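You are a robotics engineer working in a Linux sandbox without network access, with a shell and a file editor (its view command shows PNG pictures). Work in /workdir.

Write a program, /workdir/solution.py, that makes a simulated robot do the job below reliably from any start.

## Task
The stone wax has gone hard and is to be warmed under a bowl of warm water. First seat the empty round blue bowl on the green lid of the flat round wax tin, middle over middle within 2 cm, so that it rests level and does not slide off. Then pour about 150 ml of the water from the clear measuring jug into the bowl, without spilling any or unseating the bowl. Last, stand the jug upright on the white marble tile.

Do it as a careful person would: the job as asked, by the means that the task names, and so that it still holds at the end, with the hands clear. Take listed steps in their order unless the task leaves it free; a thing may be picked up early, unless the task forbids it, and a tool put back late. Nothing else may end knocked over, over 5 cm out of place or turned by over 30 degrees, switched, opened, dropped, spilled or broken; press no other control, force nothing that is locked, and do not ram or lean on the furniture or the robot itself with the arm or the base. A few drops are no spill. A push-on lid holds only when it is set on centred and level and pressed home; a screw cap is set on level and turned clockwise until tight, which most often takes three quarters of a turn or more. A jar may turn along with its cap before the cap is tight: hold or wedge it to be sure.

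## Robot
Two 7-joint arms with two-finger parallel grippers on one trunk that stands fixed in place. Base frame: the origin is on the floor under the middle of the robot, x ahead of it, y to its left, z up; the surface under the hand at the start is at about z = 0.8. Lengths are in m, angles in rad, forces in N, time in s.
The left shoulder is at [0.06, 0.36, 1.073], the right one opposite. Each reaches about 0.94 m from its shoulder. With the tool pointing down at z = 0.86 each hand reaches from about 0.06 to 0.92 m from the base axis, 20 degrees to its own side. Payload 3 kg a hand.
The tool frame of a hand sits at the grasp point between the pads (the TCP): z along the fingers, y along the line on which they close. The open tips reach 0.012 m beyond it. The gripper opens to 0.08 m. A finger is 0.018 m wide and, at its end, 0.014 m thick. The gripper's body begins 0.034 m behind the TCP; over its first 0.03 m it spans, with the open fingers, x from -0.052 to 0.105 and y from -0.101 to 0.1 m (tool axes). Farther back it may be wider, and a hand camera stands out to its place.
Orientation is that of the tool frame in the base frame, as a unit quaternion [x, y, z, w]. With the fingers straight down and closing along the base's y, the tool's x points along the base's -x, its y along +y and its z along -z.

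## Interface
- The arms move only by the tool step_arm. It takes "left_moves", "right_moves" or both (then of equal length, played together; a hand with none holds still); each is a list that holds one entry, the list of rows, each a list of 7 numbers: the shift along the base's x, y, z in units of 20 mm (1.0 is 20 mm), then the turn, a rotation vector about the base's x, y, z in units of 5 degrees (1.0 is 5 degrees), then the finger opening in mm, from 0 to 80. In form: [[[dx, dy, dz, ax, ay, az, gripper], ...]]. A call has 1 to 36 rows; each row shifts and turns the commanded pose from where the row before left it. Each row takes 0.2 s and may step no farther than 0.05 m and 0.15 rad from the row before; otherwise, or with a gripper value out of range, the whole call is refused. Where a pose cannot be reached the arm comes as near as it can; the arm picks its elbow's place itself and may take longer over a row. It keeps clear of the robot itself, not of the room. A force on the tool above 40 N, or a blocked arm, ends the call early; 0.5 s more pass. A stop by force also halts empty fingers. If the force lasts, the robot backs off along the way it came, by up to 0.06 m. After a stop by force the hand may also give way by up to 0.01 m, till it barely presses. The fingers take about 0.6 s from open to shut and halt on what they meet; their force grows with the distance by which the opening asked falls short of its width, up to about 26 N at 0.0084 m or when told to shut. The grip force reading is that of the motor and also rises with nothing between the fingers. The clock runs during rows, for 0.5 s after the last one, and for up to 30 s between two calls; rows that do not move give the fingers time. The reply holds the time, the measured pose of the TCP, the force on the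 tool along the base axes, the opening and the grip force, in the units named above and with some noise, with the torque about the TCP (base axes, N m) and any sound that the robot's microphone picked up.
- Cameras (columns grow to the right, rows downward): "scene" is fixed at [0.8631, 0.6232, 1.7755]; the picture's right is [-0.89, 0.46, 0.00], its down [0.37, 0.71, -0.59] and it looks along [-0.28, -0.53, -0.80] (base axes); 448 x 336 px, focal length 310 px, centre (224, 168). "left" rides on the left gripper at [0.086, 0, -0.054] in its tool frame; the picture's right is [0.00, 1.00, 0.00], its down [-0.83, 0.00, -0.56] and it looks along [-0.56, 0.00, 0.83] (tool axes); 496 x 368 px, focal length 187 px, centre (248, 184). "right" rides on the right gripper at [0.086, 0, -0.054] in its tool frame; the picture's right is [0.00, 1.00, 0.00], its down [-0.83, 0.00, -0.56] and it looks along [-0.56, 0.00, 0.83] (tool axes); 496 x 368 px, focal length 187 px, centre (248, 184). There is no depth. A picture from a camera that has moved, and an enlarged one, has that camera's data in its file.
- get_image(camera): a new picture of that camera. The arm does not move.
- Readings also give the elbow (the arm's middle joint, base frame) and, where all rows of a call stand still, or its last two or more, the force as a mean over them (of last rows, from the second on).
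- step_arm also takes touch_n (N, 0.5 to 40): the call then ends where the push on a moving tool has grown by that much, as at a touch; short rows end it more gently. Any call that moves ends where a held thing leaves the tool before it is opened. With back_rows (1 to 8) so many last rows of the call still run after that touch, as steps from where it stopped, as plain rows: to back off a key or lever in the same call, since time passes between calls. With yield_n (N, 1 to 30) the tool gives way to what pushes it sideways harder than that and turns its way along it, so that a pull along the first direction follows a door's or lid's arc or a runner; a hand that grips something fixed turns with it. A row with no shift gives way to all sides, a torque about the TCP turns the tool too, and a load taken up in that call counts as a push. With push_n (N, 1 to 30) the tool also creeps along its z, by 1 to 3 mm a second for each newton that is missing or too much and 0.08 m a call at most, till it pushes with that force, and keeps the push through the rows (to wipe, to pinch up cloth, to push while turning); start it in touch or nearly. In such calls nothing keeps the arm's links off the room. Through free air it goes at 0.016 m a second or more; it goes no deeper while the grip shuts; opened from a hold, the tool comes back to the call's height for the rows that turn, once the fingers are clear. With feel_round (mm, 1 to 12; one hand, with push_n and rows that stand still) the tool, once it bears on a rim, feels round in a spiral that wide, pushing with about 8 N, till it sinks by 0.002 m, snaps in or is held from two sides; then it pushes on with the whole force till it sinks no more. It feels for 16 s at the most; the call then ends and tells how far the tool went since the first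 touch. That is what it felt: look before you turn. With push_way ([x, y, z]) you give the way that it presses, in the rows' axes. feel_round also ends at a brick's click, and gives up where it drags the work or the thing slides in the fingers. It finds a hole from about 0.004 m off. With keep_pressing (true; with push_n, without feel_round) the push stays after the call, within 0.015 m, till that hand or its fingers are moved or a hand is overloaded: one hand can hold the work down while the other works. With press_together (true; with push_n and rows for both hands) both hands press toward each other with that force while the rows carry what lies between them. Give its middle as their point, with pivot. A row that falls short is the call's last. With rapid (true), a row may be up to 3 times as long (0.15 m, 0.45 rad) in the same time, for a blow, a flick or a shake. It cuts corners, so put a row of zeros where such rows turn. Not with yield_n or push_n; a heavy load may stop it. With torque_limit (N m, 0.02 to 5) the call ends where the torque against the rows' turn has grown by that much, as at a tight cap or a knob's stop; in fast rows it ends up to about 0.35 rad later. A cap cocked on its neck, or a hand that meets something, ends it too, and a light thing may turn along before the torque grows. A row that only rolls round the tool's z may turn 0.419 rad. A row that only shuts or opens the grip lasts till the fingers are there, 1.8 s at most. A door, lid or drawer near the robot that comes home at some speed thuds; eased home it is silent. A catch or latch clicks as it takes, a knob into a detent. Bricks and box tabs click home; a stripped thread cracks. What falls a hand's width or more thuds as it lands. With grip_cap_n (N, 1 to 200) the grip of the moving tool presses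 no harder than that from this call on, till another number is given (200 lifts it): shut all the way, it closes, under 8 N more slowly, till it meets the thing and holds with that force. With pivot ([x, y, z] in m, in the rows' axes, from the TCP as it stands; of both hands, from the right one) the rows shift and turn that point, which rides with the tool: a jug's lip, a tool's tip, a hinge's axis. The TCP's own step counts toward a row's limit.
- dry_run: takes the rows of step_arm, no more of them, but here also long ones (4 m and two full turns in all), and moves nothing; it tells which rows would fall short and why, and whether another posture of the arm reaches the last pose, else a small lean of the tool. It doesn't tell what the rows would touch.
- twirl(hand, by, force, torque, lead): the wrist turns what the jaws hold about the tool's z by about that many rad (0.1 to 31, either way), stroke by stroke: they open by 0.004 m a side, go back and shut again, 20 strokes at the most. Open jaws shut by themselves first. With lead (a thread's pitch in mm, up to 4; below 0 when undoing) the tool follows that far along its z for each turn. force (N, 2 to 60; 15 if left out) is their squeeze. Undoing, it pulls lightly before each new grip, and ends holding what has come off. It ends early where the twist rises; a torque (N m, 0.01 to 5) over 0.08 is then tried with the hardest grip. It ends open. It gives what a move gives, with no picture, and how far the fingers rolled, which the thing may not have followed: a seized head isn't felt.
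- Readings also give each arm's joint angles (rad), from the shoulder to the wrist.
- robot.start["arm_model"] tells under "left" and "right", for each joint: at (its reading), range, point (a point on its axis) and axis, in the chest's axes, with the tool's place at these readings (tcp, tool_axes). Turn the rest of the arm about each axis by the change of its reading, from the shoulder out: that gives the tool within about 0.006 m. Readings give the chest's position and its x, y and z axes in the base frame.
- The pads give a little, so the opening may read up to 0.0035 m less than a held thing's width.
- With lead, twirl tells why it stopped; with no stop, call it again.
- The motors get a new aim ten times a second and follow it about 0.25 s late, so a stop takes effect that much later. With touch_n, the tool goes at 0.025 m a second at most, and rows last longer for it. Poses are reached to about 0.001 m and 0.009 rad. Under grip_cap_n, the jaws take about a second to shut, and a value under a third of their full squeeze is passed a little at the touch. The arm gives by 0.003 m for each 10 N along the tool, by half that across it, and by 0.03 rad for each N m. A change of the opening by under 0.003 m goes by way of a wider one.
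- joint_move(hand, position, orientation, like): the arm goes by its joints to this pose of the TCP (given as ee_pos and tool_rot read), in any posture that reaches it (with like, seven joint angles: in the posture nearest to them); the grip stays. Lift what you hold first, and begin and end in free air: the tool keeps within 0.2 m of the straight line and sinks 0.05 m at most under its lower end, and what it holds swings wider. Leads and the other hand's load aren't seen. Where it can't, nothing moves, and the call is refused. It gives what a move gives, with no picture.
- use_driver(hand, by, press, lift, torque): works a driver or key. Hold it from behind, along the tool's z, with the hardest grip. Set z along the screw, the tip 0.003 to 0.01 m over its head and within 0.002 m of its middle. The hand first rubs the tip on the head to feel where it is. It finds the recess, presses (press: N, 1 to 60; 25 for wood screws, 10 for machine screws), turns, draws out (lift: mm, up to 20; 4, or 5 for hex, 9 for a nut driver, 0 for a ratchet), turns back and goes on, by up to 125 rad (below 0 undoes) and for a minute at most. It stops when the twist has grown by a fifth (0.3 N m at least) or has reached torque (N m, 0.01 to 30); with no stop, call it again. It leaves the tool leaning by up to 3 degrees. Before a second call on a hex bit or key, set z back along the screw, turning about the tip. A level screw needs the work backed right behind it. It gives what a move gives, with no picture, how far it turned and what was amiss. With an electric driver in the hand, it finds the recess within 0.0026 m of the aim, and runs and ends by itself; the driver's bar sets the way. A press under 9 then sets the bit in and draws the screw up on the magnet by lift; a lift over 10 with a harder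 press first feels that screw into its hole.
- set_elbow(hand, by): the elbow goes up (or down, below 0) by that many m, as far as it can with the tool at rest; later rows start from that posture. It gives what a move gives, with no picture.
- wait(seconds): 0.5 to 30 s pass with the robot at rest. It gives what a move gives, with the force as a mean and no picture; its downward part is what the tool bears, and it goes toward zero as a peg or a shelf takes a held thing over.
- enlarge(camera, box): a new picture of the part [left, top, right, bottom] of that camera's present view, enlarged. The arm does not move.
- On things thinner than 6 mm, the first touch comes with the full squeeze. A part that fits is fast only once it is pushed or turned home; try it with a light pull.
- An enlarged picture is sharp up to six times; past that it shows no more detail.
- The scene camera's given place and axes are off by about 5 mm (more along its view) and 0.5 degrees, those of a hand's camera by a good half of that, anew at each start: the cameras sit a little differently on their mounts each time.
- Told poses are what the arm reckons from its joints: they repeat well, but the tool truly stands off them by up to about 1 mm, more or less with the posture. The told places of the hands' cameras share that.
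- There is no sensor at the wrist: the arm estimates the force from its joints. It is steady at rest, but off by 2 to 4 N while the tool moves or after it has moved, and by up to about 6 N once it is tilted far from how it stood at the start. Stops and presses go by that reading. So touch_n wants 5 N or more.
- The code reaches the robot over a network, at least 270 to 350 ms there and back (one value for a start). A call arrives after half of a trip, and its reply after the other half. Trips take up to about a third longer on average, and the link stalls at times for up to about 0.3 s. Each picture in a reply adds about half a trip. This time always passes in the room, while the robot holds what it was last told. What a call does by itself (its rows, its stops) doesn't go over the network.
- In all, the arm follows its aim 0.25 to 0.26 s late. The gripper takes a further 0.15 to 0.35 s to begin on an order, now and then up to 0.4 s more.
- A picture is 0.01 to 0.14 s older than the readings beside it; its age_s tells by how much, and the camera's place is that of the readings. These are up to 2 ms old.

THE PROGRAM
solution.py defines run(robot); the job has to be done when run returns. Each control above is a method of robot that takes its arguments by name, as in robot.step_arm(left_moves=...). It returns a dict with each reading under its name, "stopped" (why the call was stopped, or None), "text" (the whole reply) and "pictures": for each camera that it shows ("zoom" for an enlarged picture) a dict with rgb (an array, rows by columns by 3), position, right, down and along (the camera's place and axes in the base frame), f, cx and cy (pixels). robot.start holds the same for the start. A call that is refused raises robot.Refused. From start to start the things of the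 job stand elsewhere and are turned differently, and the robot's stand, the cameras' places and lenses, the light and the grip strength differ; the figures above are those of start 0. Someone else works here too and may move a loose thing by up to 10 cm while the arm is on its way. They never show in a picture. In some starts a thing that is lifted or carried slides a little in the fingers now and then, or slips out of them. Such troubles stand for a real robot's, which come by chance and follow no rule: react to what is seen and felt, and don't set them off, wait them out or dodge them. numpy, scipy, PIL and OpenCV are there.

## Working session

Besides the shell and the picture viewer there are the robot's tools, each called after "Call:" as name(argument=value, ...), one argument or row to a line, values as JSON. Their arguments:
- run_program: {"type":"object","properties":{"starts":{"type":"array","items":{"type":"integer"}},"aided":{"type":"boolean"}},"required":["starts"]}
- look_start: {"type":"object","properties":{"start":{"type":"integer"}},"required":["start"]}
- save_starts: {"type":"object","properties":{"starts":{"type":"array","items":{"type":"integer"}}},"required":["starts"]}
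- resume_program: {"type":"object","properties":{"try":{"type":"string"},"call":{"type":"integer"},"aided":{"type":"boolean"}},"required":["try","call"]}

Start 0 reads:
clock: 0.0
left_ee_pos: [0.4714, 0.299, 1.2169]
left_tool_rot: [0.001, 1.0, 0.001, 0.0]
left_ft_force: [0.0, 0.0, 0.0]
left_ft_torque: [0.0, 0.0, 0.0]
left_width: 0.08
left_gripper_force: 0.0
left_joint angles: [0.051, -0.452, 0.077, 2.155, 0.033, 1.438, 0.115]
left_elbow: [-0.005, 0.3571, 1.393]
right_ee_pos: [0.6365, -0.2343, 1.2071]
right_tool_rot: [0.0, 1.0, 0.0, 0.0]
right_ft_force: [0.0, 0.0, 0.0]
right_ft_torque: [0.0, 0.0, 0.0]
right_width: 0.08
right_gripper_force: 0.0
right_joint angles: [0.14, 0.091, 0.079, 1.606, -0.007, 1.445, 0.218]
right_elbow: [0.1689, -0.338, 1.3801]
chest position: [-0.0, 0.0002, 1.073]
chest axes: [[1.0, 0.0, 0.0], [0.0, 1.0, 0.0], [0.0, 0.0, 1.0]]
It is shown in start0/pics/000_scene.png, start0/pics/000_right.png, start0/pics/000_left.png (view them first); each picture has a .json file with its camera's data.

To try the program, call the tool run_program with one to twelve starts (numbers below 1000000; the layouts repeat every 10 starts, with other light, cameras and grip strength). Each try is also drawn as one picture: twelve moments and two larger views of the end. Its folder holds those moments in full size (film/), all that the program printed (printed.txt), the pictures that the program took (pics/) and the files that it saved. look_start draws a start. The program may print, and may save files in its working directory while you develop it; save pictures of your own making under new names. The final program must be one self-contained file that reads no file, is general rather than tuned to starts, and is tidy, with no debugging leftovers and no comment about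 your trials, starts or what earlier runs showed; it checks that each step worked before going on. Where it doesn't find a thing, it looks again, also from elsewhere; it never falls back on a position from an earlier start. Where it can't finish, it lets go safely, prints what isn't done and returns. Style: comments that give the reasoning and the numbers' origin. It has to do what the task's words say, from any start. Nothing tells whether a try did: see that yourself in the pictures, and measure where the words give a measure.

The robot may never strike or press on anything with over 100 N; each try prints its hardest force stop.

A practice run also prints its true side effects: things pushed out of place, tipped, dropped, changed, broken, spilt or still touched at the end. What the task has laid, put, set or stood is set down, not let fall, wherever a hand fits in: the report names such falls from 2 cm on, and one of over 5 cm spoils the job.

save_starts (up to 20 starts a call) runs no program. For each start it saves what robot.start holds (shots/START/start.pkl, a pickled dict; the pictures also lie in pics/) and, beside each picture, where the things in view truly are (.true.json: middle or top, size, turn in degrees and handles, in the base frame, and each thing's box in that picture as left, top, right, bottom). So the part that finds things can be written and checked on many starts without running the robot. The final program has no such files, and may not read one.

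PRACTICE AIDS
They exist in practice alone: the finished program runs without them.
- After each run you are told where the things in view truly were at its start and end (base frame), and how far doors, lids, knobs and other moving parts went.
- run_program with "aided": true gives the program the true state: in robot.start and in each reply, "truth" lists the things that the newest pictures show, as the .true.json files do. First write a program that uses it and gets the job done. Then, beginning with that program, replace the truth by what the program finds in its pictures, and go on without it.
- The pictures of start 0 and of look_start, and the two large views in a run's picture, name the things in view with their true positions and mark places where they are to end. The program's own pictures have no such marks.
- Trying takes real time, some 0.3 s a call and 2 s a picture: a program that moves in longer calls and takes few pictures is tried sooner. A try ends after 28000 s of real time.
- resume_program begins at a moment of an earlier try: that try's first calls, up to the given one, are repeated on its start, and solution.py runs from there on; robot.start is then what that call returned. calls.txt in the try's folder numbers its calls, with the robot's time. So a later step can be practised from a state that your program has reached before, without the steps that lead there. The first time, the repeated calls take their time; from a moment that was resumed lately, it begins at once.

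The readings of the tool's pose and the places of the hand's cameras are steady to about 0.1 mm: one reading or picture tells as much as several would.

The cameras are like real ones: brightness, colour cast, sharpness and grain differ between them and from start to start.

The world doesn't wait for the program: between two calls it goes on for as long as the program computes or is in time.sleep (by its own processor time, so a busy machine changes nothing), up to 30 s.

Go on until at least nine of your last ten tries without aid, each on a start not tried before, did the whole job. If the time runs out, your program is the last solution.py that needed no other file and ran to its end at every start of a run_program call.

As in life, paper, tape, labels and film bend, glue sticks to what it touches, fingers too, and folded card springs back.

```bash
cd /workdir; ls -laR . | head -50; cat start0/pics/*.json; nproc; free -g; python3 -c "import cv2, scipy, numpy; print(cv2.__version__, scipy.__version__, numpy.__version__)"
```

```text
.:
total 16
drwxr-xr-x  4 agent agent 4096 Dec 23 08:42 .
drwxr-xr-x 22 root  root  4096 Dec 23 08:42 ..
drwxr-xr-x  2 agent agent 4096 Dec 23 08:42 pics
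drwxr-xr-x  3 agent agent 4096 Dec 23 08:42 start0

./pics:
total 8
drwxr-xr-x 2 agent agent 4096 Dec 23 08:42 .
drwxr-xr-x 4 agent agent 4096 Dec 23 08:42 ..

./start0:
total 12
drwxr-xr-x 3 agent agent 4096 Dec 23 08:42 .
drwxr-xr-x 4 agent agent 4096 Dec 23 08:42 ..
drwxr-xr-x 2 agent agent 4096 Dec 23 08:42 pics

./start0/pics:
total 708
drwxr-xr-x 2 agent agent   4096 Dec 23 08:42 .
drwxr-xr-x 3 agent agent   4096 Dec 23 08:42 ..
-rw-r--r-- 1 agent agent    193 Jan  1  1970 000_left.json
-rw-r--r-- 1 agent agent 215848 Jan  1  1970 000_left.png
-rw-r--r-- 1 agent agent    195 Jan  1  1970 000_right.json
-rw-r--r-- 1 agent agent 254616 Jan  1  1970 000_right.png
-rw-r--r-- 1 agent agent    198 Jan  1  1970 000_scene.json
-rw-r--r-- 1 agent agent 225656 Jan  1  1970 000_scene.png
{"position": [0.3849, 0.2995, 1.2711], "right": [-0.0001, 1.0, 0.0004], "down": [0.8285, -0.0, 0.5598], "along": [0.5599, 0.0004, -0.8285], "f": 187.1, "cx": 248.0, "cy": 184.0, "age_s": 0.048}{"position": [0.5502, -0.2349, 1.2621], "right": [-0.0013, 1.0, -0.0008], "down": [0.828, 0.0016, 0.5608], "along": [0.5608, 0.0001, -0.828], "f": 187.1, "cx": 248.0, "cy": 184.0, "age_s": 0.045}{"position": [0.8631, 0.6232, 1.7755], "right": [-0.8853, 0.4649, 0.0], "down": [0.3737, 0.7116, -0.5949], "along": [-0.2766, -0.5267, -0.8038], "f": 309.6, "cx": 224.0, "cy": 168.0, "age_s": 0.022}2
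               total        used        free      shared  buff/cache   available
Mem:               3           0           3           0           0           3
Swap:              0           0           0
4.12.0 1.16.1 2.3.5
```

View /workdir/start0/pics/000_scene.png

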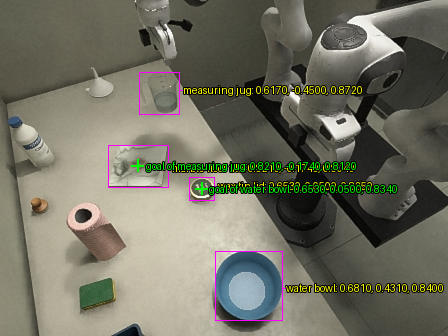

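View /workdir/start0/pics/000_right.png

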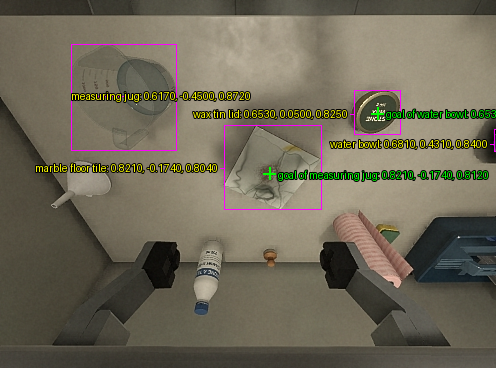

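View /workdir/start0/pics/000_left.png

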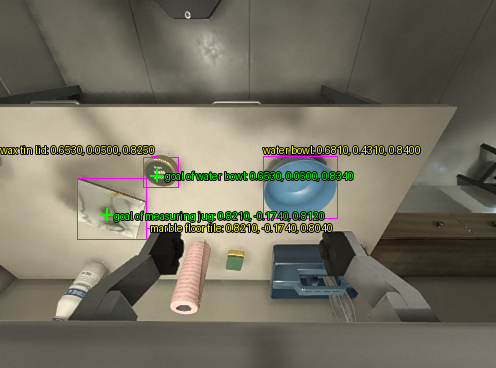

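Call:
save_starts(
  starts=[0,1,2,3,4,5,6,7,8,9,10,11,12,13,14,15,16,17,18,19],
)

```text
shots/0: start.pkl, pics/000_scene.true.json, pics/000_right.true.json, pics/000_left.true.json
shots/1: start.pkl, pics/000_scene.true.json, pics/000_right.true.json, pics/000_left.true.json
shots/2: start.pkl, pics/000_scene.true.json, pics/000_right.true.json, pics/000_left.true.json
shots/3: start.pkl, pics/000_scene.true.json, pics/000_right.true.json, pics/000_left.true.json
shots/4: start.pkl, pics/000_scene.true.json, pics/000_right.true.json, pics/000_left.true.json
shots/5: start.pkl, pics/000_scene.true.json, pics/000_right.true.json, pics/000_left.true.json
shots/6: start.pkl, pics/000_scene.true.json, pics/000_right.true.json, pics/000_left.true.json
shots/7: start.pkl, pics/000_scene.true.json, pics/000_right.true.json, pics/000_left.true.json
shots/8: start.pkl, pics/000_scene.true.json, pics/000_right.true.json, pics/000_left.true.json
shots/9: start.pkl, pics/000_scene.true.json, pics/000_right.true.json, pics/000_left.true.json
shots/10: start.pkl, pics/000_scene.true.json, pics/000_right.true.json, pics/000_left.true.json
shots/11: start.pkl, pics/000_scene.true.json, pics/000_right.true.json, pics/000_left.true.json
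shots/12: start.pkl, pics/000_scene.true.json, pics/000_right.true.json, pics/000_left.true.json
shots/13: start.pkl, pics/000_scene.true.json, pics/000_right.true.json, pics/000_left.true.json
shots/14: start.pkl, pics/000_scene.true.json, pics/000_right.true.json, pics/000_left.true.json
shots/15: start.pkl, pics/000_scene.true.json, pics/000_right.true.json, pics/000_left.true.json
shots/16: start.pkl, pics/000_scene.true.json, pics/000_right.true.json, pics/000_left.true.json
shots/17: start.pkl, pics/000_scene.true.json, pics/000_right.true.json, pics/000_left.true.json
shots/18: start.pkl, pics/000_scene.true.json, pics/000_right.true.json, pics/000_left.true.json
shots/19: start.pkl, pics/000_scene.true.json, pics/000_right.true.json, pics/000_left.true.json
```

```bash
cd /workdir; ls -R shots/0; cat shots/0/pics/*.true.json; python3 -c "
import pickle
d=pickle.load(open('shots/0/start.pkl','rb'))
for k,v in d.items():
    if k=='pictures':
        for c,p in v.items(): print(c,{a:(b if a!='rgb' else b.shape) for a,b in p.items()})
    else: print(k,repr(v))
"
```

```text
shots/0:
pics
start.pkl

shots/0/pics:
000_left.json
000_left.png
000_left.true.json
000_right.json
000_right.png
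000_right.true.json
000_scene.json
000_scene.png
000_scene.true.json
{"time_s": 0.0, "things": [{"name": "water bowl", "centre": [0.681, 0.431, 0.84], "size": [0.19, 0.185, 0.081], "yaw": 85.0, "tilt": 0, "foot_top_z": [0.8, 0.881], "box": [263, 156, 337, 218]}, {"name": "wax tin lid", "centre": [0.653, 0.05, 0.825], "size": [0.093, 0.09, 0.012], "yaw": -90.0, "tilt": 0, "foot_top_z": [0.819, 0.831], "box": [143, 157, 178, 187]}, {"name": "measuring jug", "centre": [0.617, -0.45, 0.872], "size": [0.173, 0.12, 0.145], "yaw": -19.0, "tilt": 0, "foot_top_z": [0.8, 0.945], "handles": [[0.693, -0.476, 0.88]]}, {"name": "marble floor tile", "centre": [0.821, -0.174, 0.804], "size": [0.2, 0.2, 0.009], "yaw": 153.0, "tilt": 0, "foot_top_z": [0.8, 0.809], "box": [77, 178, 146, 239]}]}{"time_s": 0.0, "things": [{"name": "water bowl", "centre": [0.681, 0.431, 0.84], "size": [0.19, 0.185, 0.081], "yaw": 85.0, "tilt": 0, "foot_top_z": [0.8, 0.881], "box": [494, 129, 496, 151]}, {"name": "wax tin lid", "centre": [0.653, 0.05, 0.825], "size": [0.093, 0.09, 0.012], "yaw": -90.0, "tilt": 0, "foot_top_z": [0.819, 0.831], "box": [354, 90, 400, 134]}, {"name": "measuring jug", "centre": [0.617, -0.45, 0.872], "size": [0.173, 0.12, 0.145], "yaw": -19.0, "tilt": 0, "foot_top_z": [0.8, 0.945], "handles": [[0.693, -0.476, 0.88]], "box": [71, 44, 176, 150]}, {"name": "marble floor tile", "centre": [0.821, -0.174, 0.804], "size": [0.2, 0.2, 0.009], "yaw": 153.0, "tilt": 0, "foot_top_z": [0.8, 0.809], "box": [224, 125, 321, 209]}]}{"time_s": 0.0, "things": [{"name": "water bowl", "centre": [0.681, 0.431, 0.84], "size": [0.19, 0.185, 0.081], "yaw": 85.0, "tilt": 0, "foot_top_z": [0.8, 0.881], "box": [215, 251, 282, 320]}, {"name": "wax tin lid", "centre": [0.653, 0.05, 0.825], "size": [0.093, 0.09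, 0.012], "yaw": -90.0, "tilt": 0, "foot_top_z": [0.819, 0.831], "box": [189, 177, 214, 200]}, {"name": "measuring jug", "centre": [0.617, -0.45, 0.872], "size": [0.173, 0.12, 0.145], "yaw": -19.0, "tilt": 0, "foot_top_z": [0.8, 0.945], "handles": [[0.693, -0.476, 0.88]], "box": [139, 72, 179, 114]}, {"name": "marble floor tile", "centre": [0.821, -0.174, 0.804], "size": [0.2, 0.2, 0.009], "yaw": 153.0, "tilt": 0, "foot_top_z": [0.8, 0.809], "box": [108, 145, 168, 187]}]}stopped None
text 'clock: 0.0\nleft_ee_pos: [0.4714, 0.299, 1.2169]\nleft_tool_rot: [0.001, 1.0, 0.001, 0.0]\nleft_ft_force: [0.0, 0.0, 0.0]\nleft_ft_torque: [0.0, 0.0, 0.0]\nleft_width: 0.08\nleft_gripper_force: 0.0\nleft_joint angles: [0.051, -0.452, 0.077, 2.155, 0.033, 1.438, 0.115]\nleft_elbow: [-0.005, 0.3571, 1.393]\nright_ee_pos: [0.6365, -0.2343, 1.2071]\nright_tool_rot: [0.0, 1.0, 0.0, 0.0]\nright_ft_force: [0.0, 0.0, 0.0]\nright_ft_torque: [0.0, 0.0, 0.0]\nright_width: 0.08\nright_gripper_force: 0.0\nright_joint angles: [0.14, 0.091, 0.079, 1.606, -0.007, 1.445, 0.218]\nright_elbow: [0.1689, -0.338, 1.3801]\nchest position: [-0.0, 0.0002, 1.073]\nchest axes: [[1.0, 0.0, 0.0], [0.0, 1.0, 0.0], [0.0, 0.0, 1.0]]'
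clock 0.0
left_ee_pos [0.4714, 0.299, 1.2169]
left_tool_rot [0.001, 1.0, 0.001, 0.0]
left_ft_force [0.0, 0.0, 0.0]
left_ft_torque [0.0, 0.0, 0.0]
left_width 0.08
left_gripper_force 0.0
left_joint angles [0.051, -0.452, 0.077, 2.155, 0.033, 1.438, 0.115]
left_elbow [-0.005, 0.3571, 1.393]
right_ee_pos [0.6365, -0.2343, 1.2071]
right_tool_rot [0.0, 1.0, 0.0, 0.0]
right_ft_force [0.0, 0.0, 0.0]
right_ft_torque [0.0, 0.0, 0.0]
right_width 0.08
right_gripper_force 0.0
right_joint angles [0.14, 0.091, 0.079, 1.606, -0.007, 1.445, 0.218]
right_elbow [0.1689, -0.338, 1.3801]
chest position [-0.0, 0.0002, 1.073]
chest axes [[1.0, 0.0, 0.0], [0.0, 1.0, 0.0], [0.0, 0.0, 1.0]]
scene {'position': array([0.8631, 0.6232, 1.7755]), 'right': array([-0.8853,  0.4649,  0.    ]), 'down': array([ 0.3737,  0.7116, -0.5949]), 'along': array([-0.2766, -0.5267, -0.8038]), 'f': 309.6, 'cx': 224.0, 'cy': 168.0, 'age_s': 0.022, 'rgb': (336, 448, 3)}
right {'position': array([ 0.5502, -0.2349,  1.2621]), 'right': array([-1.3e-03,  1.0e+00, -8.0e-04]), 'down': array([0.828 , 0.0016, 0.5608]), 'along': array([ 5.608e-01,  1.000e-04, -8.280e-01]), 'f': 187.1, 'cx': 248.0, 'cy': 184.0, 'age_s': 0.045, 'rgb': (368, 496, 3)}
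left {'position': array([0.3849, 0.2995, 1.2711]), 'right': array([-1.e-04,  1.e+00,  4.e-04]), 'down': array([ 0.8285, -0.    ,  0.5598]), 'along': array([ 5.599e-01,  4.000e-04, -8.285e-01]), 'f': 187.1, 'cx': 248.0, 'cy': 184.0, 'age_s': 0.048, 'rgb': (368, 496, 3)}
arm_model {'left': {'at': [0.05131, -0.45291, 0.07645, 2.15548, 0.03281, 1.43867, 0.11484], 'range': [[-2.86234, 2.86234], [-1.72788, 1.72788], [-2.86234, 2.86234], [0.10472, 3.03687], [-2.86234, 2.86234], [-0.57596, 3.12414], [-3.64774, 2.07694]], 'point': [[0.06, 0.36, 0.0], [0.06, 0.36, 0.0], [-0.0781, 0.3671, 0.2841], [-0.0045, 0.357, 0.3201], [0.3841, 0.3091, 0.351], [0.3841, 0.3091, 0.351], [0.4714, 0.299, 0.2439]], 'axis': [[0.0, 0.0, -1.0], [0.0513, 0.9987, 0.0], [0.437, -0.0224, -0.8992], [0.1197, 0.9922, 0.0334], [-0.9846, 0.1144, 0.1324], [0.1155, 0.9933, 0.001], [0.0006, -0.0011, 1.0]], 'slides': [False, False, False, False, False, False, False], 'tcp': [0.4714, 0.2991, 0.1439], 'tool_axes': [[-1.0, 0.0009, 0.0006], [0.0009, 1.0, 0.0011], [-0.0006, 0.0011, -1.0]]}, 'right': {'at': [0.13945, 0.09111, 0.07924, 1.60518, -0.00768, 1.44513, 0.21869], 'range': [[-2.86234, 2.86234], [-1.72788, 1.72788], [-2.86234, 2.86234], [0.10472, 3.03687], [-2.86234, 2.86234], [-0.57596, 3.12414], [-3.64774, 2.07694]], 'point': [[0.06, -0.36, 0.0], [0.06, -0.36, 0.0], [0.0885, -0.356, 0.3147], [0.1687, -0.3382, 0.3072], [0.5507, -0.2536, 0.3411], [0.5507, -0.2536, 0.3411], [0.6367, -0.2345, 0.2342]], 'axis': [[0.0, 0.0, 1.0], [-0.1389, 0.9903, 0.0], [0.0901, 0.0126, 0.9959], [-0.2166, 0.9762, 0.0072], [0.9684, 0.2158, -0.1248], [-0.2176, 0.976, -0.0004], [0.0006, -0.0003, -1.0]], 'slides': [False, False, False, False, False, False, False], 'tcp': [0.6367, -0.2345, 0.1342], 'tool_axes': [[-1.0, -0.0006, -0.0006], [-0.0006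, 1.0, -0.0003], [0.0006, -0.0003, -1.0]]}}
```

```bash
cd /workdir; mkdir -p dev; cat > dev/overview.py <<'E'
import pickle, json, numpy as np, cv2
for s in range(20):
    d=pickle.load(open(f'shots/{s}/start.pkl','rb'))
    T={}
    for c in ['scene','left','right']:
        for t in json.load(open(f'shots/{s}/pics/000_{c}.true.json'))['things']:
            T.setdefault(t['name'],t)
    print(s,'L',d['left_ee_pos'],'R',d['right_ee_pos'],'chest',d['chest position'],'cam',d['pictures']['scene']['position'],d['pictures']['scene']['f'],d['pictures']['left']['f'],d['pictures']['right']['f'])
    for n,t in sorted(T.items()): print('    ',n,t['centre'],t['size'],t['yaw'],t['foot_top_z'],t.get('handles',''))
for g in range(5):
    rows=[]
    for s in range(g*4,g*4+4):
        d=pickle.load(open(f'shots/{s}/start.pkl','rb'))
        ims=[]
        for c in ['scene','right','left']:
            im=d['pictures'][c]['rgb'][:,:,::-1].copy()
            im=cv2.copyMakeBorder(im,0,368-im.shape[0],0,0,cv2.BORDER_CONSTANT)
            cv2.putText(im,f'{s} {c}',(5,20),0,0.6,(0,255,255),1)
            ims.append(im)
        rows.append(np.hstack(ims))
    cv2.imwrite(f'dev/ov{g}.png',np.vstack(rows))
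E
python3 dev/overview.py
```

```text
0 L [0.4714, 0.299, 1.2169] R [0.6365, -0.2343, 1.2071] chest [-0.0, 0.0002, 1.073] cam [0.8631 0.6232 1.7755] 309.6 187.1 187.1
     marble floor tile [0.821, -0.174, 0.804] [0.2, 0.2, 0.009] 153.0 [0.8, 0.809] 
     measuring jug [0.617, -0.45, 0.872] [0.173, 0.12, 0.145] -19.0 [0.8, 0.945] [[0.693, -0.476, 0.88]]
     water bowl [0.681, 0.431, 0.84] [0.19, 0.185, 0.081] 85.0 [0.8, 0.881] 
     wax tin lid [0.653, 0.05, 0.825] [0.093, 0.09, 0.012] -90.0 [0.819, 0.831] 
1 L [0.4986, 0.2476, 1.127] R [0.5658, -0.1457, 1.1175] chest [0.0002, -0.0001, 1.073] cam [ 0.9802 -0.5661  1.8566] 260.8 187.1 187.1
     marble floor tile [0.825, -0.367, 0.804] [0.2, 0.2, 0.009] 99.0 [0.8, 0.809] 
     measuring jug [0.515, -0.345, 0.872] [0.173, 0.12, 0.145] -42.0 [0.8, 0.945] [[0.575, -0.398, 0.88]]
     stone wax tin [0.65, 0.124, 0.814] [0.084, 0.084, 0.028] -90.0 [0.8, 0.828] 
     water bowl [0.656, 0.454, 0.84] [0.19, 0.185, 0.081] 10.0 [0.8, 0.881] 
     wax tin lid [0.65, 0.124, 0.825] [0.093, 0.09, 0.012] -90.0 [0.819, 0.831] 
2 L [0.5325, 0.2385, 1.2113] R [0.6273, -0.2411, 1.208] chest [0.0, -0.0, 1.073] cam [0.9532 0.7862 1.7116] 371.8 187.1 187.1
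     marble floor tile [0.89, -0.389, 0.804] [0.2, 0.2, 0.009] -31.0 [0.8, 0.809] 
     measuring jug [0.616, -0.327, 0.872] [0.173, 0.12, 0.145] -81.0 [0.8, 0.945] [[0.629, -0.406, 0.88]]
     water bowl [0.751, 0.366, 0.84] [0.19, 0.185, 0.081] 124.0 [0.8, 0.881] 
     wax tin lid [0.707, 0.0, 0.825] [0.093, 0.09, 0.012] -90.0 [0.819, 0.831] 
3 L [0.5111, 0.2048, 1.1336] R [0.4685, -0.2567, 1.1611] chest [0.0001, -0.0, 1.073] cam [ 0.9278 -0.7291  1.752 ] 263.2 187.1 187.1
     marble floor tile [0.928, -0.322, 0.804] [0.2, 0.2, 0.009] 163.0 [0.8, 0.809] 
     measuring jug [0.565, -0.452, 0.872] [0.173, 0.12, 0.145] -28.0 [0.8, 0.945] [[0.636, -0.49, 0.88]]
     water bowl [0.828, 0.35, 0.84] [0.19, 0.185, 0.081] -124.0 [0.8, 0.881] 
     wax tin lid [0.7, -0.048, 0.825] [0.093, 0.09, 0.012] -90.0 [0.819, 0.831] 
4 L [0.6013, 0.2258, 1.1691] R [0.5862, -0.2252, 1.1206] chest [0.0, -0.0001, 1.0729] cam [ 0.6033 -0.7389  1.607 ] 363.1 187.1 187.1
     marble floor tile [0.899, -0.223, 0.804] [0.2, 0.2, 0.009] -170.0 [0.8, 0.809] 
     measuring jug [0.65, -0.297, 0.872] [0.173, 0.12, 0.145] 6.0 [0.8, 0.945] [[0.73, -0.288, 0.88]]
     stone wax tin [0.706, 0.0, 0.814] [0.084, 0.084, 0.028] -90.0 [0.8, 0.828] 
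     water bowl [0.841, 0.284, 0.84] [0.19, 0.185, 0.081] 16.0 [0.8, 0.881] 
     wax tin lid [0.706, 0.0, 0.825] [0.093, 0.09, 0.012] -90.0 [0.819, 0.831] 
5 L [0.5877, 0.1345, 1.122] R [0.4726, -0.2469, 1.2086] chest [-0.0001, 0.0001, 1.0732] cam [0.8066 0.833  1.5544] 415.7 187.1 187.1Traceback (most recent call last):
  File "/workdir/dev/overview.py", line 9, in <module>
    for n,t in sorted(T.items()): print('    ',n,t['centre'],t['size'],t['yaw'],t['foot_top_z'],t.get('handles',''))
                                                             ~^^^^^^^^
KeyError: 'size'
```

```bash
cd /workdir; sed -i "s/t\['centre'\],t\['size'\],t\['yaw'\],t\['foot_top_z'\],t.get('handles','')/{k:v for k,v in t.items() if k not in ('name','box','tilt')}/" dev/overview.py; python3 dev/overview.py | sed "s/'centre': //; s/'size': //; s/'foot_top_z': //" | tail -n +27
```

```text
     wax tin lid {[0.706, 0.0, 0.825], [0.093, 0.09, 0.012], 'yaw': -90.0, [0.819, 0.831]}
5 L [0.5877, 0.1345, 1.122] R [0.4726, -0.2469, 1.2086] chest [-0.0001, 0.0001, 1.0732] cam [0.8066 0.833  1.5544] 415.7 187.1 187.1
     left bench drawer {[0.639, 0.212, 0.682], 'handles': [[0.443, 0.212, 0.7]], 'moves': 'slides', 'axis': [-1.0, 0.0, 0.0], 'now': 0.0, 'shut_open': [0.0, 0.36]}
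     marble floor tile {[0.845, -0.502, 0.804], [0.2, 0.2, 0.009], 'yaw': -77.0, [0.8, 0.809]}
     measuring jug {[0.512, -0.534, 0.872], [0.173, 0.12, 0.145], 'yaw': -152.0, [0.8, 0.945], 'handles': [[0.441, -0.572, 0.88]]}
     started roll of wipes {[0.97, 0.05, 0.91], [0.085, 0.085, 0.22], 'yaw': -90.0, [0.8, 1.02]}
     stone wax tin {[0.65, -0.131, 0.814], [0.084, 0.084, 0.028], 'yaw': -90.0, [0.8, 0.828]}
     water bowl {[0.551, 0.305, 0.84], [0.19, 0.185, 0.081], 'yaw': 170.0, [0.8, 0.881]}
     wax tin lid {[0.65, -0.131, 0.825], [0.093, 0.09, 0.012], 'yaw': -90.0, [0.819, 0.831]}
     wipe on the roll {[0.953, 0.041, 0.908], 'corners': [[1.002, 0.021, 1.012], [0.966, 0.092, 0.803], [0.929, 0.063, 0.802], [0.958, 0.008, 1.013]], 'top_z': 1.015, 'own_corners': [[1.0, 0.02, 0.801], [1.002, 0.021, 1.012], [0.962, 0.092, 1.015], [0.966, 0.092, 0.803]], 'lies_open': 0.03}
6 L [0.5303, 0.2997, 1.1952] R [0.494, -0.2165, 1.1907] chest [0.0001, -0.0001, 1.0729] cam [1.0524 0.5961 1.7414] 379.8 187.1 187.1
     marble floor tile {[0.936, -0.199, 0.804], [0.2, 0.2, 0.009], 'yaw': 68.0, [0.8, 0.809]}
     measuring jug {[0.605, -0.484, 0.872], [0.173, 0.12, 0.145], 'yaw': -71.0, [0.8, 0.945], 'handles': [[0.63, -0.56, 0.88]]}
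     water bowl {[0.693, 0.369, 0.84], [0.19, 0.185, 0.081], 'yaw': 35.0, [0.8, 0.881]}
     wax tin lid {[0.732, 0.0, 0.825], [0.093, 0.09, 0.012], 'yaw': -90.0, [0.819, 0.831]}
7 L [0.6121, 0.2672, 1.2063] R [0.6371, -0.2595, 1.1267] chest [0.0001, 0.0001, 1.0731] cam [ 1.1655 -0.5825  1.7274] 275.6 187.1 187.1
     marble floor tile {[0.902, -0.287, 0.804], [0.2, 0.2, 0.009], 'yaw': 139.0, [0.8, 0.809]}
     measuring jug {[0.642, -0.346, 0.872], [0.173, 0.12, 0.145], 'yaw': 19.0, [0.8, 0.945], 'handles': [[0.718, -0.32, 0.88]]}
     stone wax tin {[0.655, 0.05, 0.814], [0.084, 0.084, 0.028], 'yaw': -90.0, [0.8, 0.828]}
     water bowl {[0.721, 0.274, 0.84], [0.19, 0.185, 0.081], 'yaw': 120.0, [0.8, 0.881]}
     wax tin lid {[0.655, 0.05, 0.825], [0.093, 0.09, 0.012], 'yaw': -90.0, [0.819, 0.831]}
8 L [0.6066, 0.1441, 1.1372] R [0.4704, -0.2442, 1.2142] chest [-0.0, 0.0, 1.0729] cam [ 0.14   -0.7547  1.683 ] 435.0 187.1 187.1
     marble floor tile {[0.804, -0.444, 0.804], [0.2, 0.2, 0.009], 'yaw': -47.0, [0.8, 0.809]}
     measuring jug {[0.56, -0.255, 0.872], [0.173, 0.12, 0.145], 'yaw': 108.0, [0.8, 0.945], 'handles': [[0.535, -0.179, 0.88]]}
     stone wax tin {[0.715, -0.05, 0.814], [0.084, 0.084, 0.028], 'yaw': -90.0, [0.8, 0.828]}
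     water bowl {[0.707, 0.17, 0.84], [0.19, 0.185, 0.081], 'yaw': 48.0, [0.8, 0.881]}
     wax tin lid {[0.715, -0.05, 0.825], [0.093, 0.09, 0.012], 'yaw': -90.0, [0.819, 0.831]}
     wipe on the roll {[0.953, -0.009, 0.908], 'corners': [[1.002, -0.029, 1.012], [0.966, 0.043, 0.803], [0.929, 0.014, 0.802], [0.958, -0.042, 1.013]], 'top_z': 1.015, 'own_corners': [[1.0, -0.03, 0.801], [1.002, -0.029, 1.012], [0.962, 0.042, 1.015], [0.966, 0.043, 0.803]], 'lies_open': 0.03}
9 L [0.5678, 0.2781, 1.1548] R [0.5462, -0.1586, 1.213] chest [0.0002, 0.0002, 1.0731] cam [ 0.9698 -0.6275  1.6626] 277.4 187.1 187.1
     marble floor tile {[0.887, -0.172, 0.804], [0.2, 0.2, 0.009], 'yaw': 152.0, [0.8, 0.809]}
     measuring jug {[0.611, -0.17, 0.872], [0.173, 0.12, 0.145], 'yaw': 95.0, [0.8, 0.945], 'handles': [[0.603, -0.09, 0.88]]}
     water bowl {[0.79, 0.457, 0.84], [0.19, 0.185, 0.081], 'yaw': 165.0, [0.8, 0.881]}
     wax tin lid {[0.695, 0.0, 0.825], [0.093, 0.09, 0.012], 'yaw': -90.0, [0.819, 0.831]}
10 L [0.4599, 0.2862, 1.1355] R [0.6208, -0.1579, 1.1175] chest [0.0, -0.0, 1.0729] cam [ 1.0739 -0.5881  1.7165] 299.8 187.1 187.1
     marble floor tile {[0.821, -0.174, 0.804], [0.2, 0.2, 0.009], 'yaw': 153.0, [0.8, 0.809]}
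     measuring jug {[0.617, -0.45, 0.872], [0.173, 0.12, 0.145], 'yaw': -19.0, [0.8, 0.945], 'handles': [[0.693, -0.476, 0.88]]}
     stone wax tin {[0.653, 0.05, 0.814], [0.084, 0.084, 0.028], 'yaw': -90.0, [0.8, 0.828]}
     water bowl {[0.681, 0.431, 0.84], [0.19, 0.185, 0.081], 'yaw': 85.0, [0.8, 0.881]}
     wax tin lid {[0.653, 0.05, 0.825], [0.093, 0.09, 0.012], 'yaw': -90.0, [0.819, 0.831]}
11 L [0.5635, 0.323, 1.1833] R [0.6367, -0.2391, 1.1697] chest [-0.0, 0.0002, 1.073] cam [1.0396 0.5405 1.8969] 388.7 187.1 187.1
     marble floor tile {[0.825, -0.367, 0.804], [0.2, 0.2, 0.009], 'yaw': 99.0, [0.8, 0.809]}
     measuring jug {[0.515, -0.345, 0.872], [0.173, 0.12, 0.145], 'yaw': -42.0, [0.8, 0.945], 'handles': [[0.575, -0.398, 0.88]]}
     stone wax tin {[0.65, 0.124, 0.814], [0.084, 0.084, 0.028], 'yaw': -90.0, [0.8, 0.828]}
     water bowl {[0.656, 0.454, 0.84], [0.19, 0.185, 0.081], 'yaw': 10.0, [0.8, 0.881]}
     wax tin lid {[0.65, 0.124, 0.825], [0.093, 0.09, 0.012], 'yaw': -90.0, [0.819, 0.831]}
12 L [0.6284, 0.2377, 1.1331] R [0.508, -0.2592, 1.1468] chest [0.0001, 0.0001, 1.0729] cam [1.1679 0.8989 2.0265] 461.6 187.1 187.1
     marble floor tile {[0.89, -0.389, 0.804], [0.2, 0.2, 0.009], 'yaw': -31.0, [0.8, 0.809]}
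     measuring jug {[0.616, -0.327, 0.872], [0.173, 0.12, 0.145], 'yaw': -81.0, [0.8, 0.945], 'handles': [[0.629, -0.406, 0.88]]}
     stone wax tin {[0.707, 0.0, 0.814], [0.084, 0.084, 0.028], 'yaw': -90.0, [0.8, 0.828]}
     water bowl {[0.751, 0.366, 0.84], [0.19, 0.185, 0.081], 'yaw': 124.0, [0.8, 0.881]}
     wax tin lid {[0.707, 0.0, 0.825], [0.093, 0.09, 0.012], 'yaw': -90.0, [0.819, 0.831]}
13 L [0.5459, 0.2049, 1.1436] R [0.4865, -0.2277, 1.2109] chest [-0.0002, -0.0001, 1.073] cam [ 0.8663 -0.6162  1.8604] 256.3 187.1 187.1
     marble floor tile {[0.928, -0.322, 0.804], [0.2, 0.2, 0.009], 'yaw': 163.0, [0.8, 0.809]}
     measuring jug {[0.565, -0.452, 0.872], [0.173, 0.12, 0.145], 'yaw': -28.0, [0.8, 0.945], 'handles': [[0.636, -0.49, 0.88]]}
     stone wax tin {[0.7, -0.048, 0.814], [0.084, 0.084, 0.028], 'yaw': -90.0, [0.8, 0.828]}
     water bowl {[0.828, 0.35, 0.84], [0.19, 0.185, 0.081], 'yaw': -124.0, [0.8, 0.881]}
     wax tin lid {[0.7, -0.048, 0.825], [0.093, 0.09, 0.012], 'yaw': -90.0, [0.819, 0.831]}
14 L [0.5585, 0.2689, 1.1257] R [0.6342, -0.256, 1.1872] chest [0.0001, 0.0, 1.0731] cam [ 0.8798 -0.7319  1.5982] 307.9 187.1 187.1
     marble floor tile {[0.899, -0.223, 0.804], [0.2, 0.2, 0.009], 'yaw': -170.0, [0.8, 0.809]}
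     measuring jug {[0.651, -0.296, 0.872], [0.173, 0.12, 0.145], 'yaw': 6.0, [0.8, 0.945], 'handles': [[0.73, -0.288, 0.88]]}
     stone wax tin {[0.706, 0.0, 0.814], [0.084, 0.084, 0.028], 'yaw': -90.0, [0.8, 0.828]}
     water bowl {[0.841, 0.284, 0.84], [0.19, 0.185, 0.081], 'yaw': 16.0, [0.8, 0.881]}
     wax tin lid {[0.706, 0.0, 0.825], [0.093, 0.09, 0.012], 'yaw': -90.0, [0.819, 0.831]}
15 L [0.6481, 0.1747, 1.1485] R [0.5231, -0.4032, 1.1558] chest [0.0001, -0.0, 1.0732] cam [-0.2844 -0.7409  1.9559] 443.9 187.1 187.1
     marble floor tile {[0.845, -0.502, 0.804], [0.2, 0.2, 0.009], 'yaw': -77.0, [0.8, 0.809]}
     measuring jug {[0.512, -0.534, 0.872], [0.173, 0.12, 0.145], 'yaw': -152.0, [0.8, 0.945], 'handles': [[0.441, -0.572, 0.88]]}
     started roll of wipes {[0.97, 0.05, 0.91], [0.085, 0.085, 0.22], 'yaw': -90.0, [0.8, 1.02]}
     water bowl {[0.551, 0.305, 0.84], [0.19, 0.185, 0.081], 'yaw': 170.0, [0.8, 0.881]}
     wax tin lid {[0.65, -0.131, 0.825], [0.093, 0.09, 0.012], 'yaw': -90.0, [0.819, 0.831]}
     wipe on the roll {[0.953, 0.041, 0.908], 'corners': [[1.002, 0.021, 1.012], [0.966, 0.093, 0.803], [0.929, 0.064, 0.802], [0.958, 0.008, 1.013]], 'top_z': 1.015, 'own_corners': [[1.0, 0.02, 0.801], [1.002, 0.021, 1.012], [0.962, 0.092, 1.015], [0.966, 0.093, 0.803]], 'lies_open': 0.03}
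16 L [0.5671, 0.2366, 1.1708] R [0.5694, -0.2674, 1.1543] chest [-0.0, -0.0, 1.073] cam [0.9733 1.2286 2.2274] 461.6 187.1 187.1
     marble floor tile {[0.936, -0.199, 0.804], [0.2, 0.2, 0.009], 'yaw': 69.0, [0.8, 0.809]}
     measuring jug {[0.605, -0.484, 0.872], [0.173, 0.12, 0.145], 'yaw': -71.0, [0.8, 0.945], 'handles': [[0.63, -0.56, 0.88]]}
     water bowl {[0.693, 0.369, 0.84], [0.19, 0.185, 0.081], 'yaw': 35.0, [0.8, 0.881]}
     wax tin lid {[0.732, 0.0, 0.825], [0.093, 0.09, 0.012], 'yaw': -90.0, [0.819, 0.831]}
17 L [0.545, 0.184, 1.1225] R [0.5805, -0.3064, 1.1555] chest [0.0001, 0.0001, 1.0729] cam [0.9878 1.1334 1.7038] 461.6 187.1 187.1
     marble floor tile {[0.902, -0.287, 0.804], [0.2, 0.2, 0.009], 'yaw': 139.0, [0.8, 0.809]}
     measuring jug {[0.642, -0.346, 0.872], [0.173, 0.12, 0.145], 'yaw': 19.0, [0.8, 0.945], 'handles': [[0.718, -0.32, 0.88]]}
     stone wax tin {[0.655, 0.05, 0.814], [0.084, 0.084, 0.028], 'yaw': -90.0, [0.8, 0.828]}
     water bowl {[0.721, 0.274, 0.84], [0.19, 0.185, 0.081], 'yaw': 120.0, [0.8, 0.881]}
     wax tin lid {[0.655, 0.05, 0.825], [0.093, 0.09, 0.012], 'yaw': -90.0, [0.819, 0.831]}
18 L [0.6032, 0.2264, 1.1477] R [0.5721, -0.3911, 1.1492] chest [-0.0, -0.0001, 1.0731] cam [ 1.0493 -0.7606  1.7254] 276.5 187.1 187.1
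     marble floor tile {[0.804, -0.444, 0.804], [0.2, 0.2, 0.009], 'yaw': -47.0, [0.8, 0.809]}
     measuring jug {[0.56, -0.255, 0.872], [0.173, 0.12, 0.145], 'yaw': 108.0, [0.8, 0.945], 'handles': [[0.535, -0.179, 0.88]]}
     water bowl {[0.707, 0.17, 0.84], [0.19, 0.185, 0.081], 'yaw': 48.0, [0.8, 0.881]}
     wax tin lid {[0.715, -0.05, 0.825], [0.093, 0.09, 0.012], 'yaw': -90.0, [0.819, 0.831]}
19 L [0.463, 0.3063, 1.1192] R [0.6343, -0.1294, 1.1279] chest [0.0, 0.0001, 1.0729] cam [ 1.0347 -0.5548  1.711 ] 276.6 187.1 187.1
     marble floor tile {[0.887, -0.172, 0.804], [0.2, 0.2, 0.009], 'yaw': 152.0, [0.8, 0.809]}
     measuring jug {[0.611, -0.17, 0.872], [0.173, 0.12, 0.145], 'yaw': 95.0, [0.8, 0.945], 'handles': [[0.603, -0.09, 0.88]]}
     started roll of wipes {[0.97, 0.05, 0.91], [0.085, 0.085, 0.22], 'yaw': -90.0, [0.8, 1.02]}
     stone wax tin {[0.695, 0.0, 0.814], [0.084, 0.084, 0.028], 'yaw': -90.0, [0.8, 0.828]}
     water bowl {[0.79, 0.457, 0.84], [0.19, 0.185, 0.081], 'yaw': 165.0, [0.8, 0.881]}
     wax tin lid {[0.695, 0.0, 0.825], [0.093, 0.09, 0.012], 'yaw': -90.0, [0.819, 0.831]}
     wipe on the roll {[0.953, 0.041, 0.908], 'corners': [[1.002, 0.021, 1.012], [0.966, 0.092, 0.803], [0.929, 0.063, 0.802], [0.958, 0.008, 1.013]], 'top_z': 1.015, 'own_corners': [[1.0, 0.02, 0.801], [1.002, 0.021, 1.012], [0.962, 0.092, 1.015], [0.966, 0.092, 0.803]], 'lies_open': 0.03}
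```

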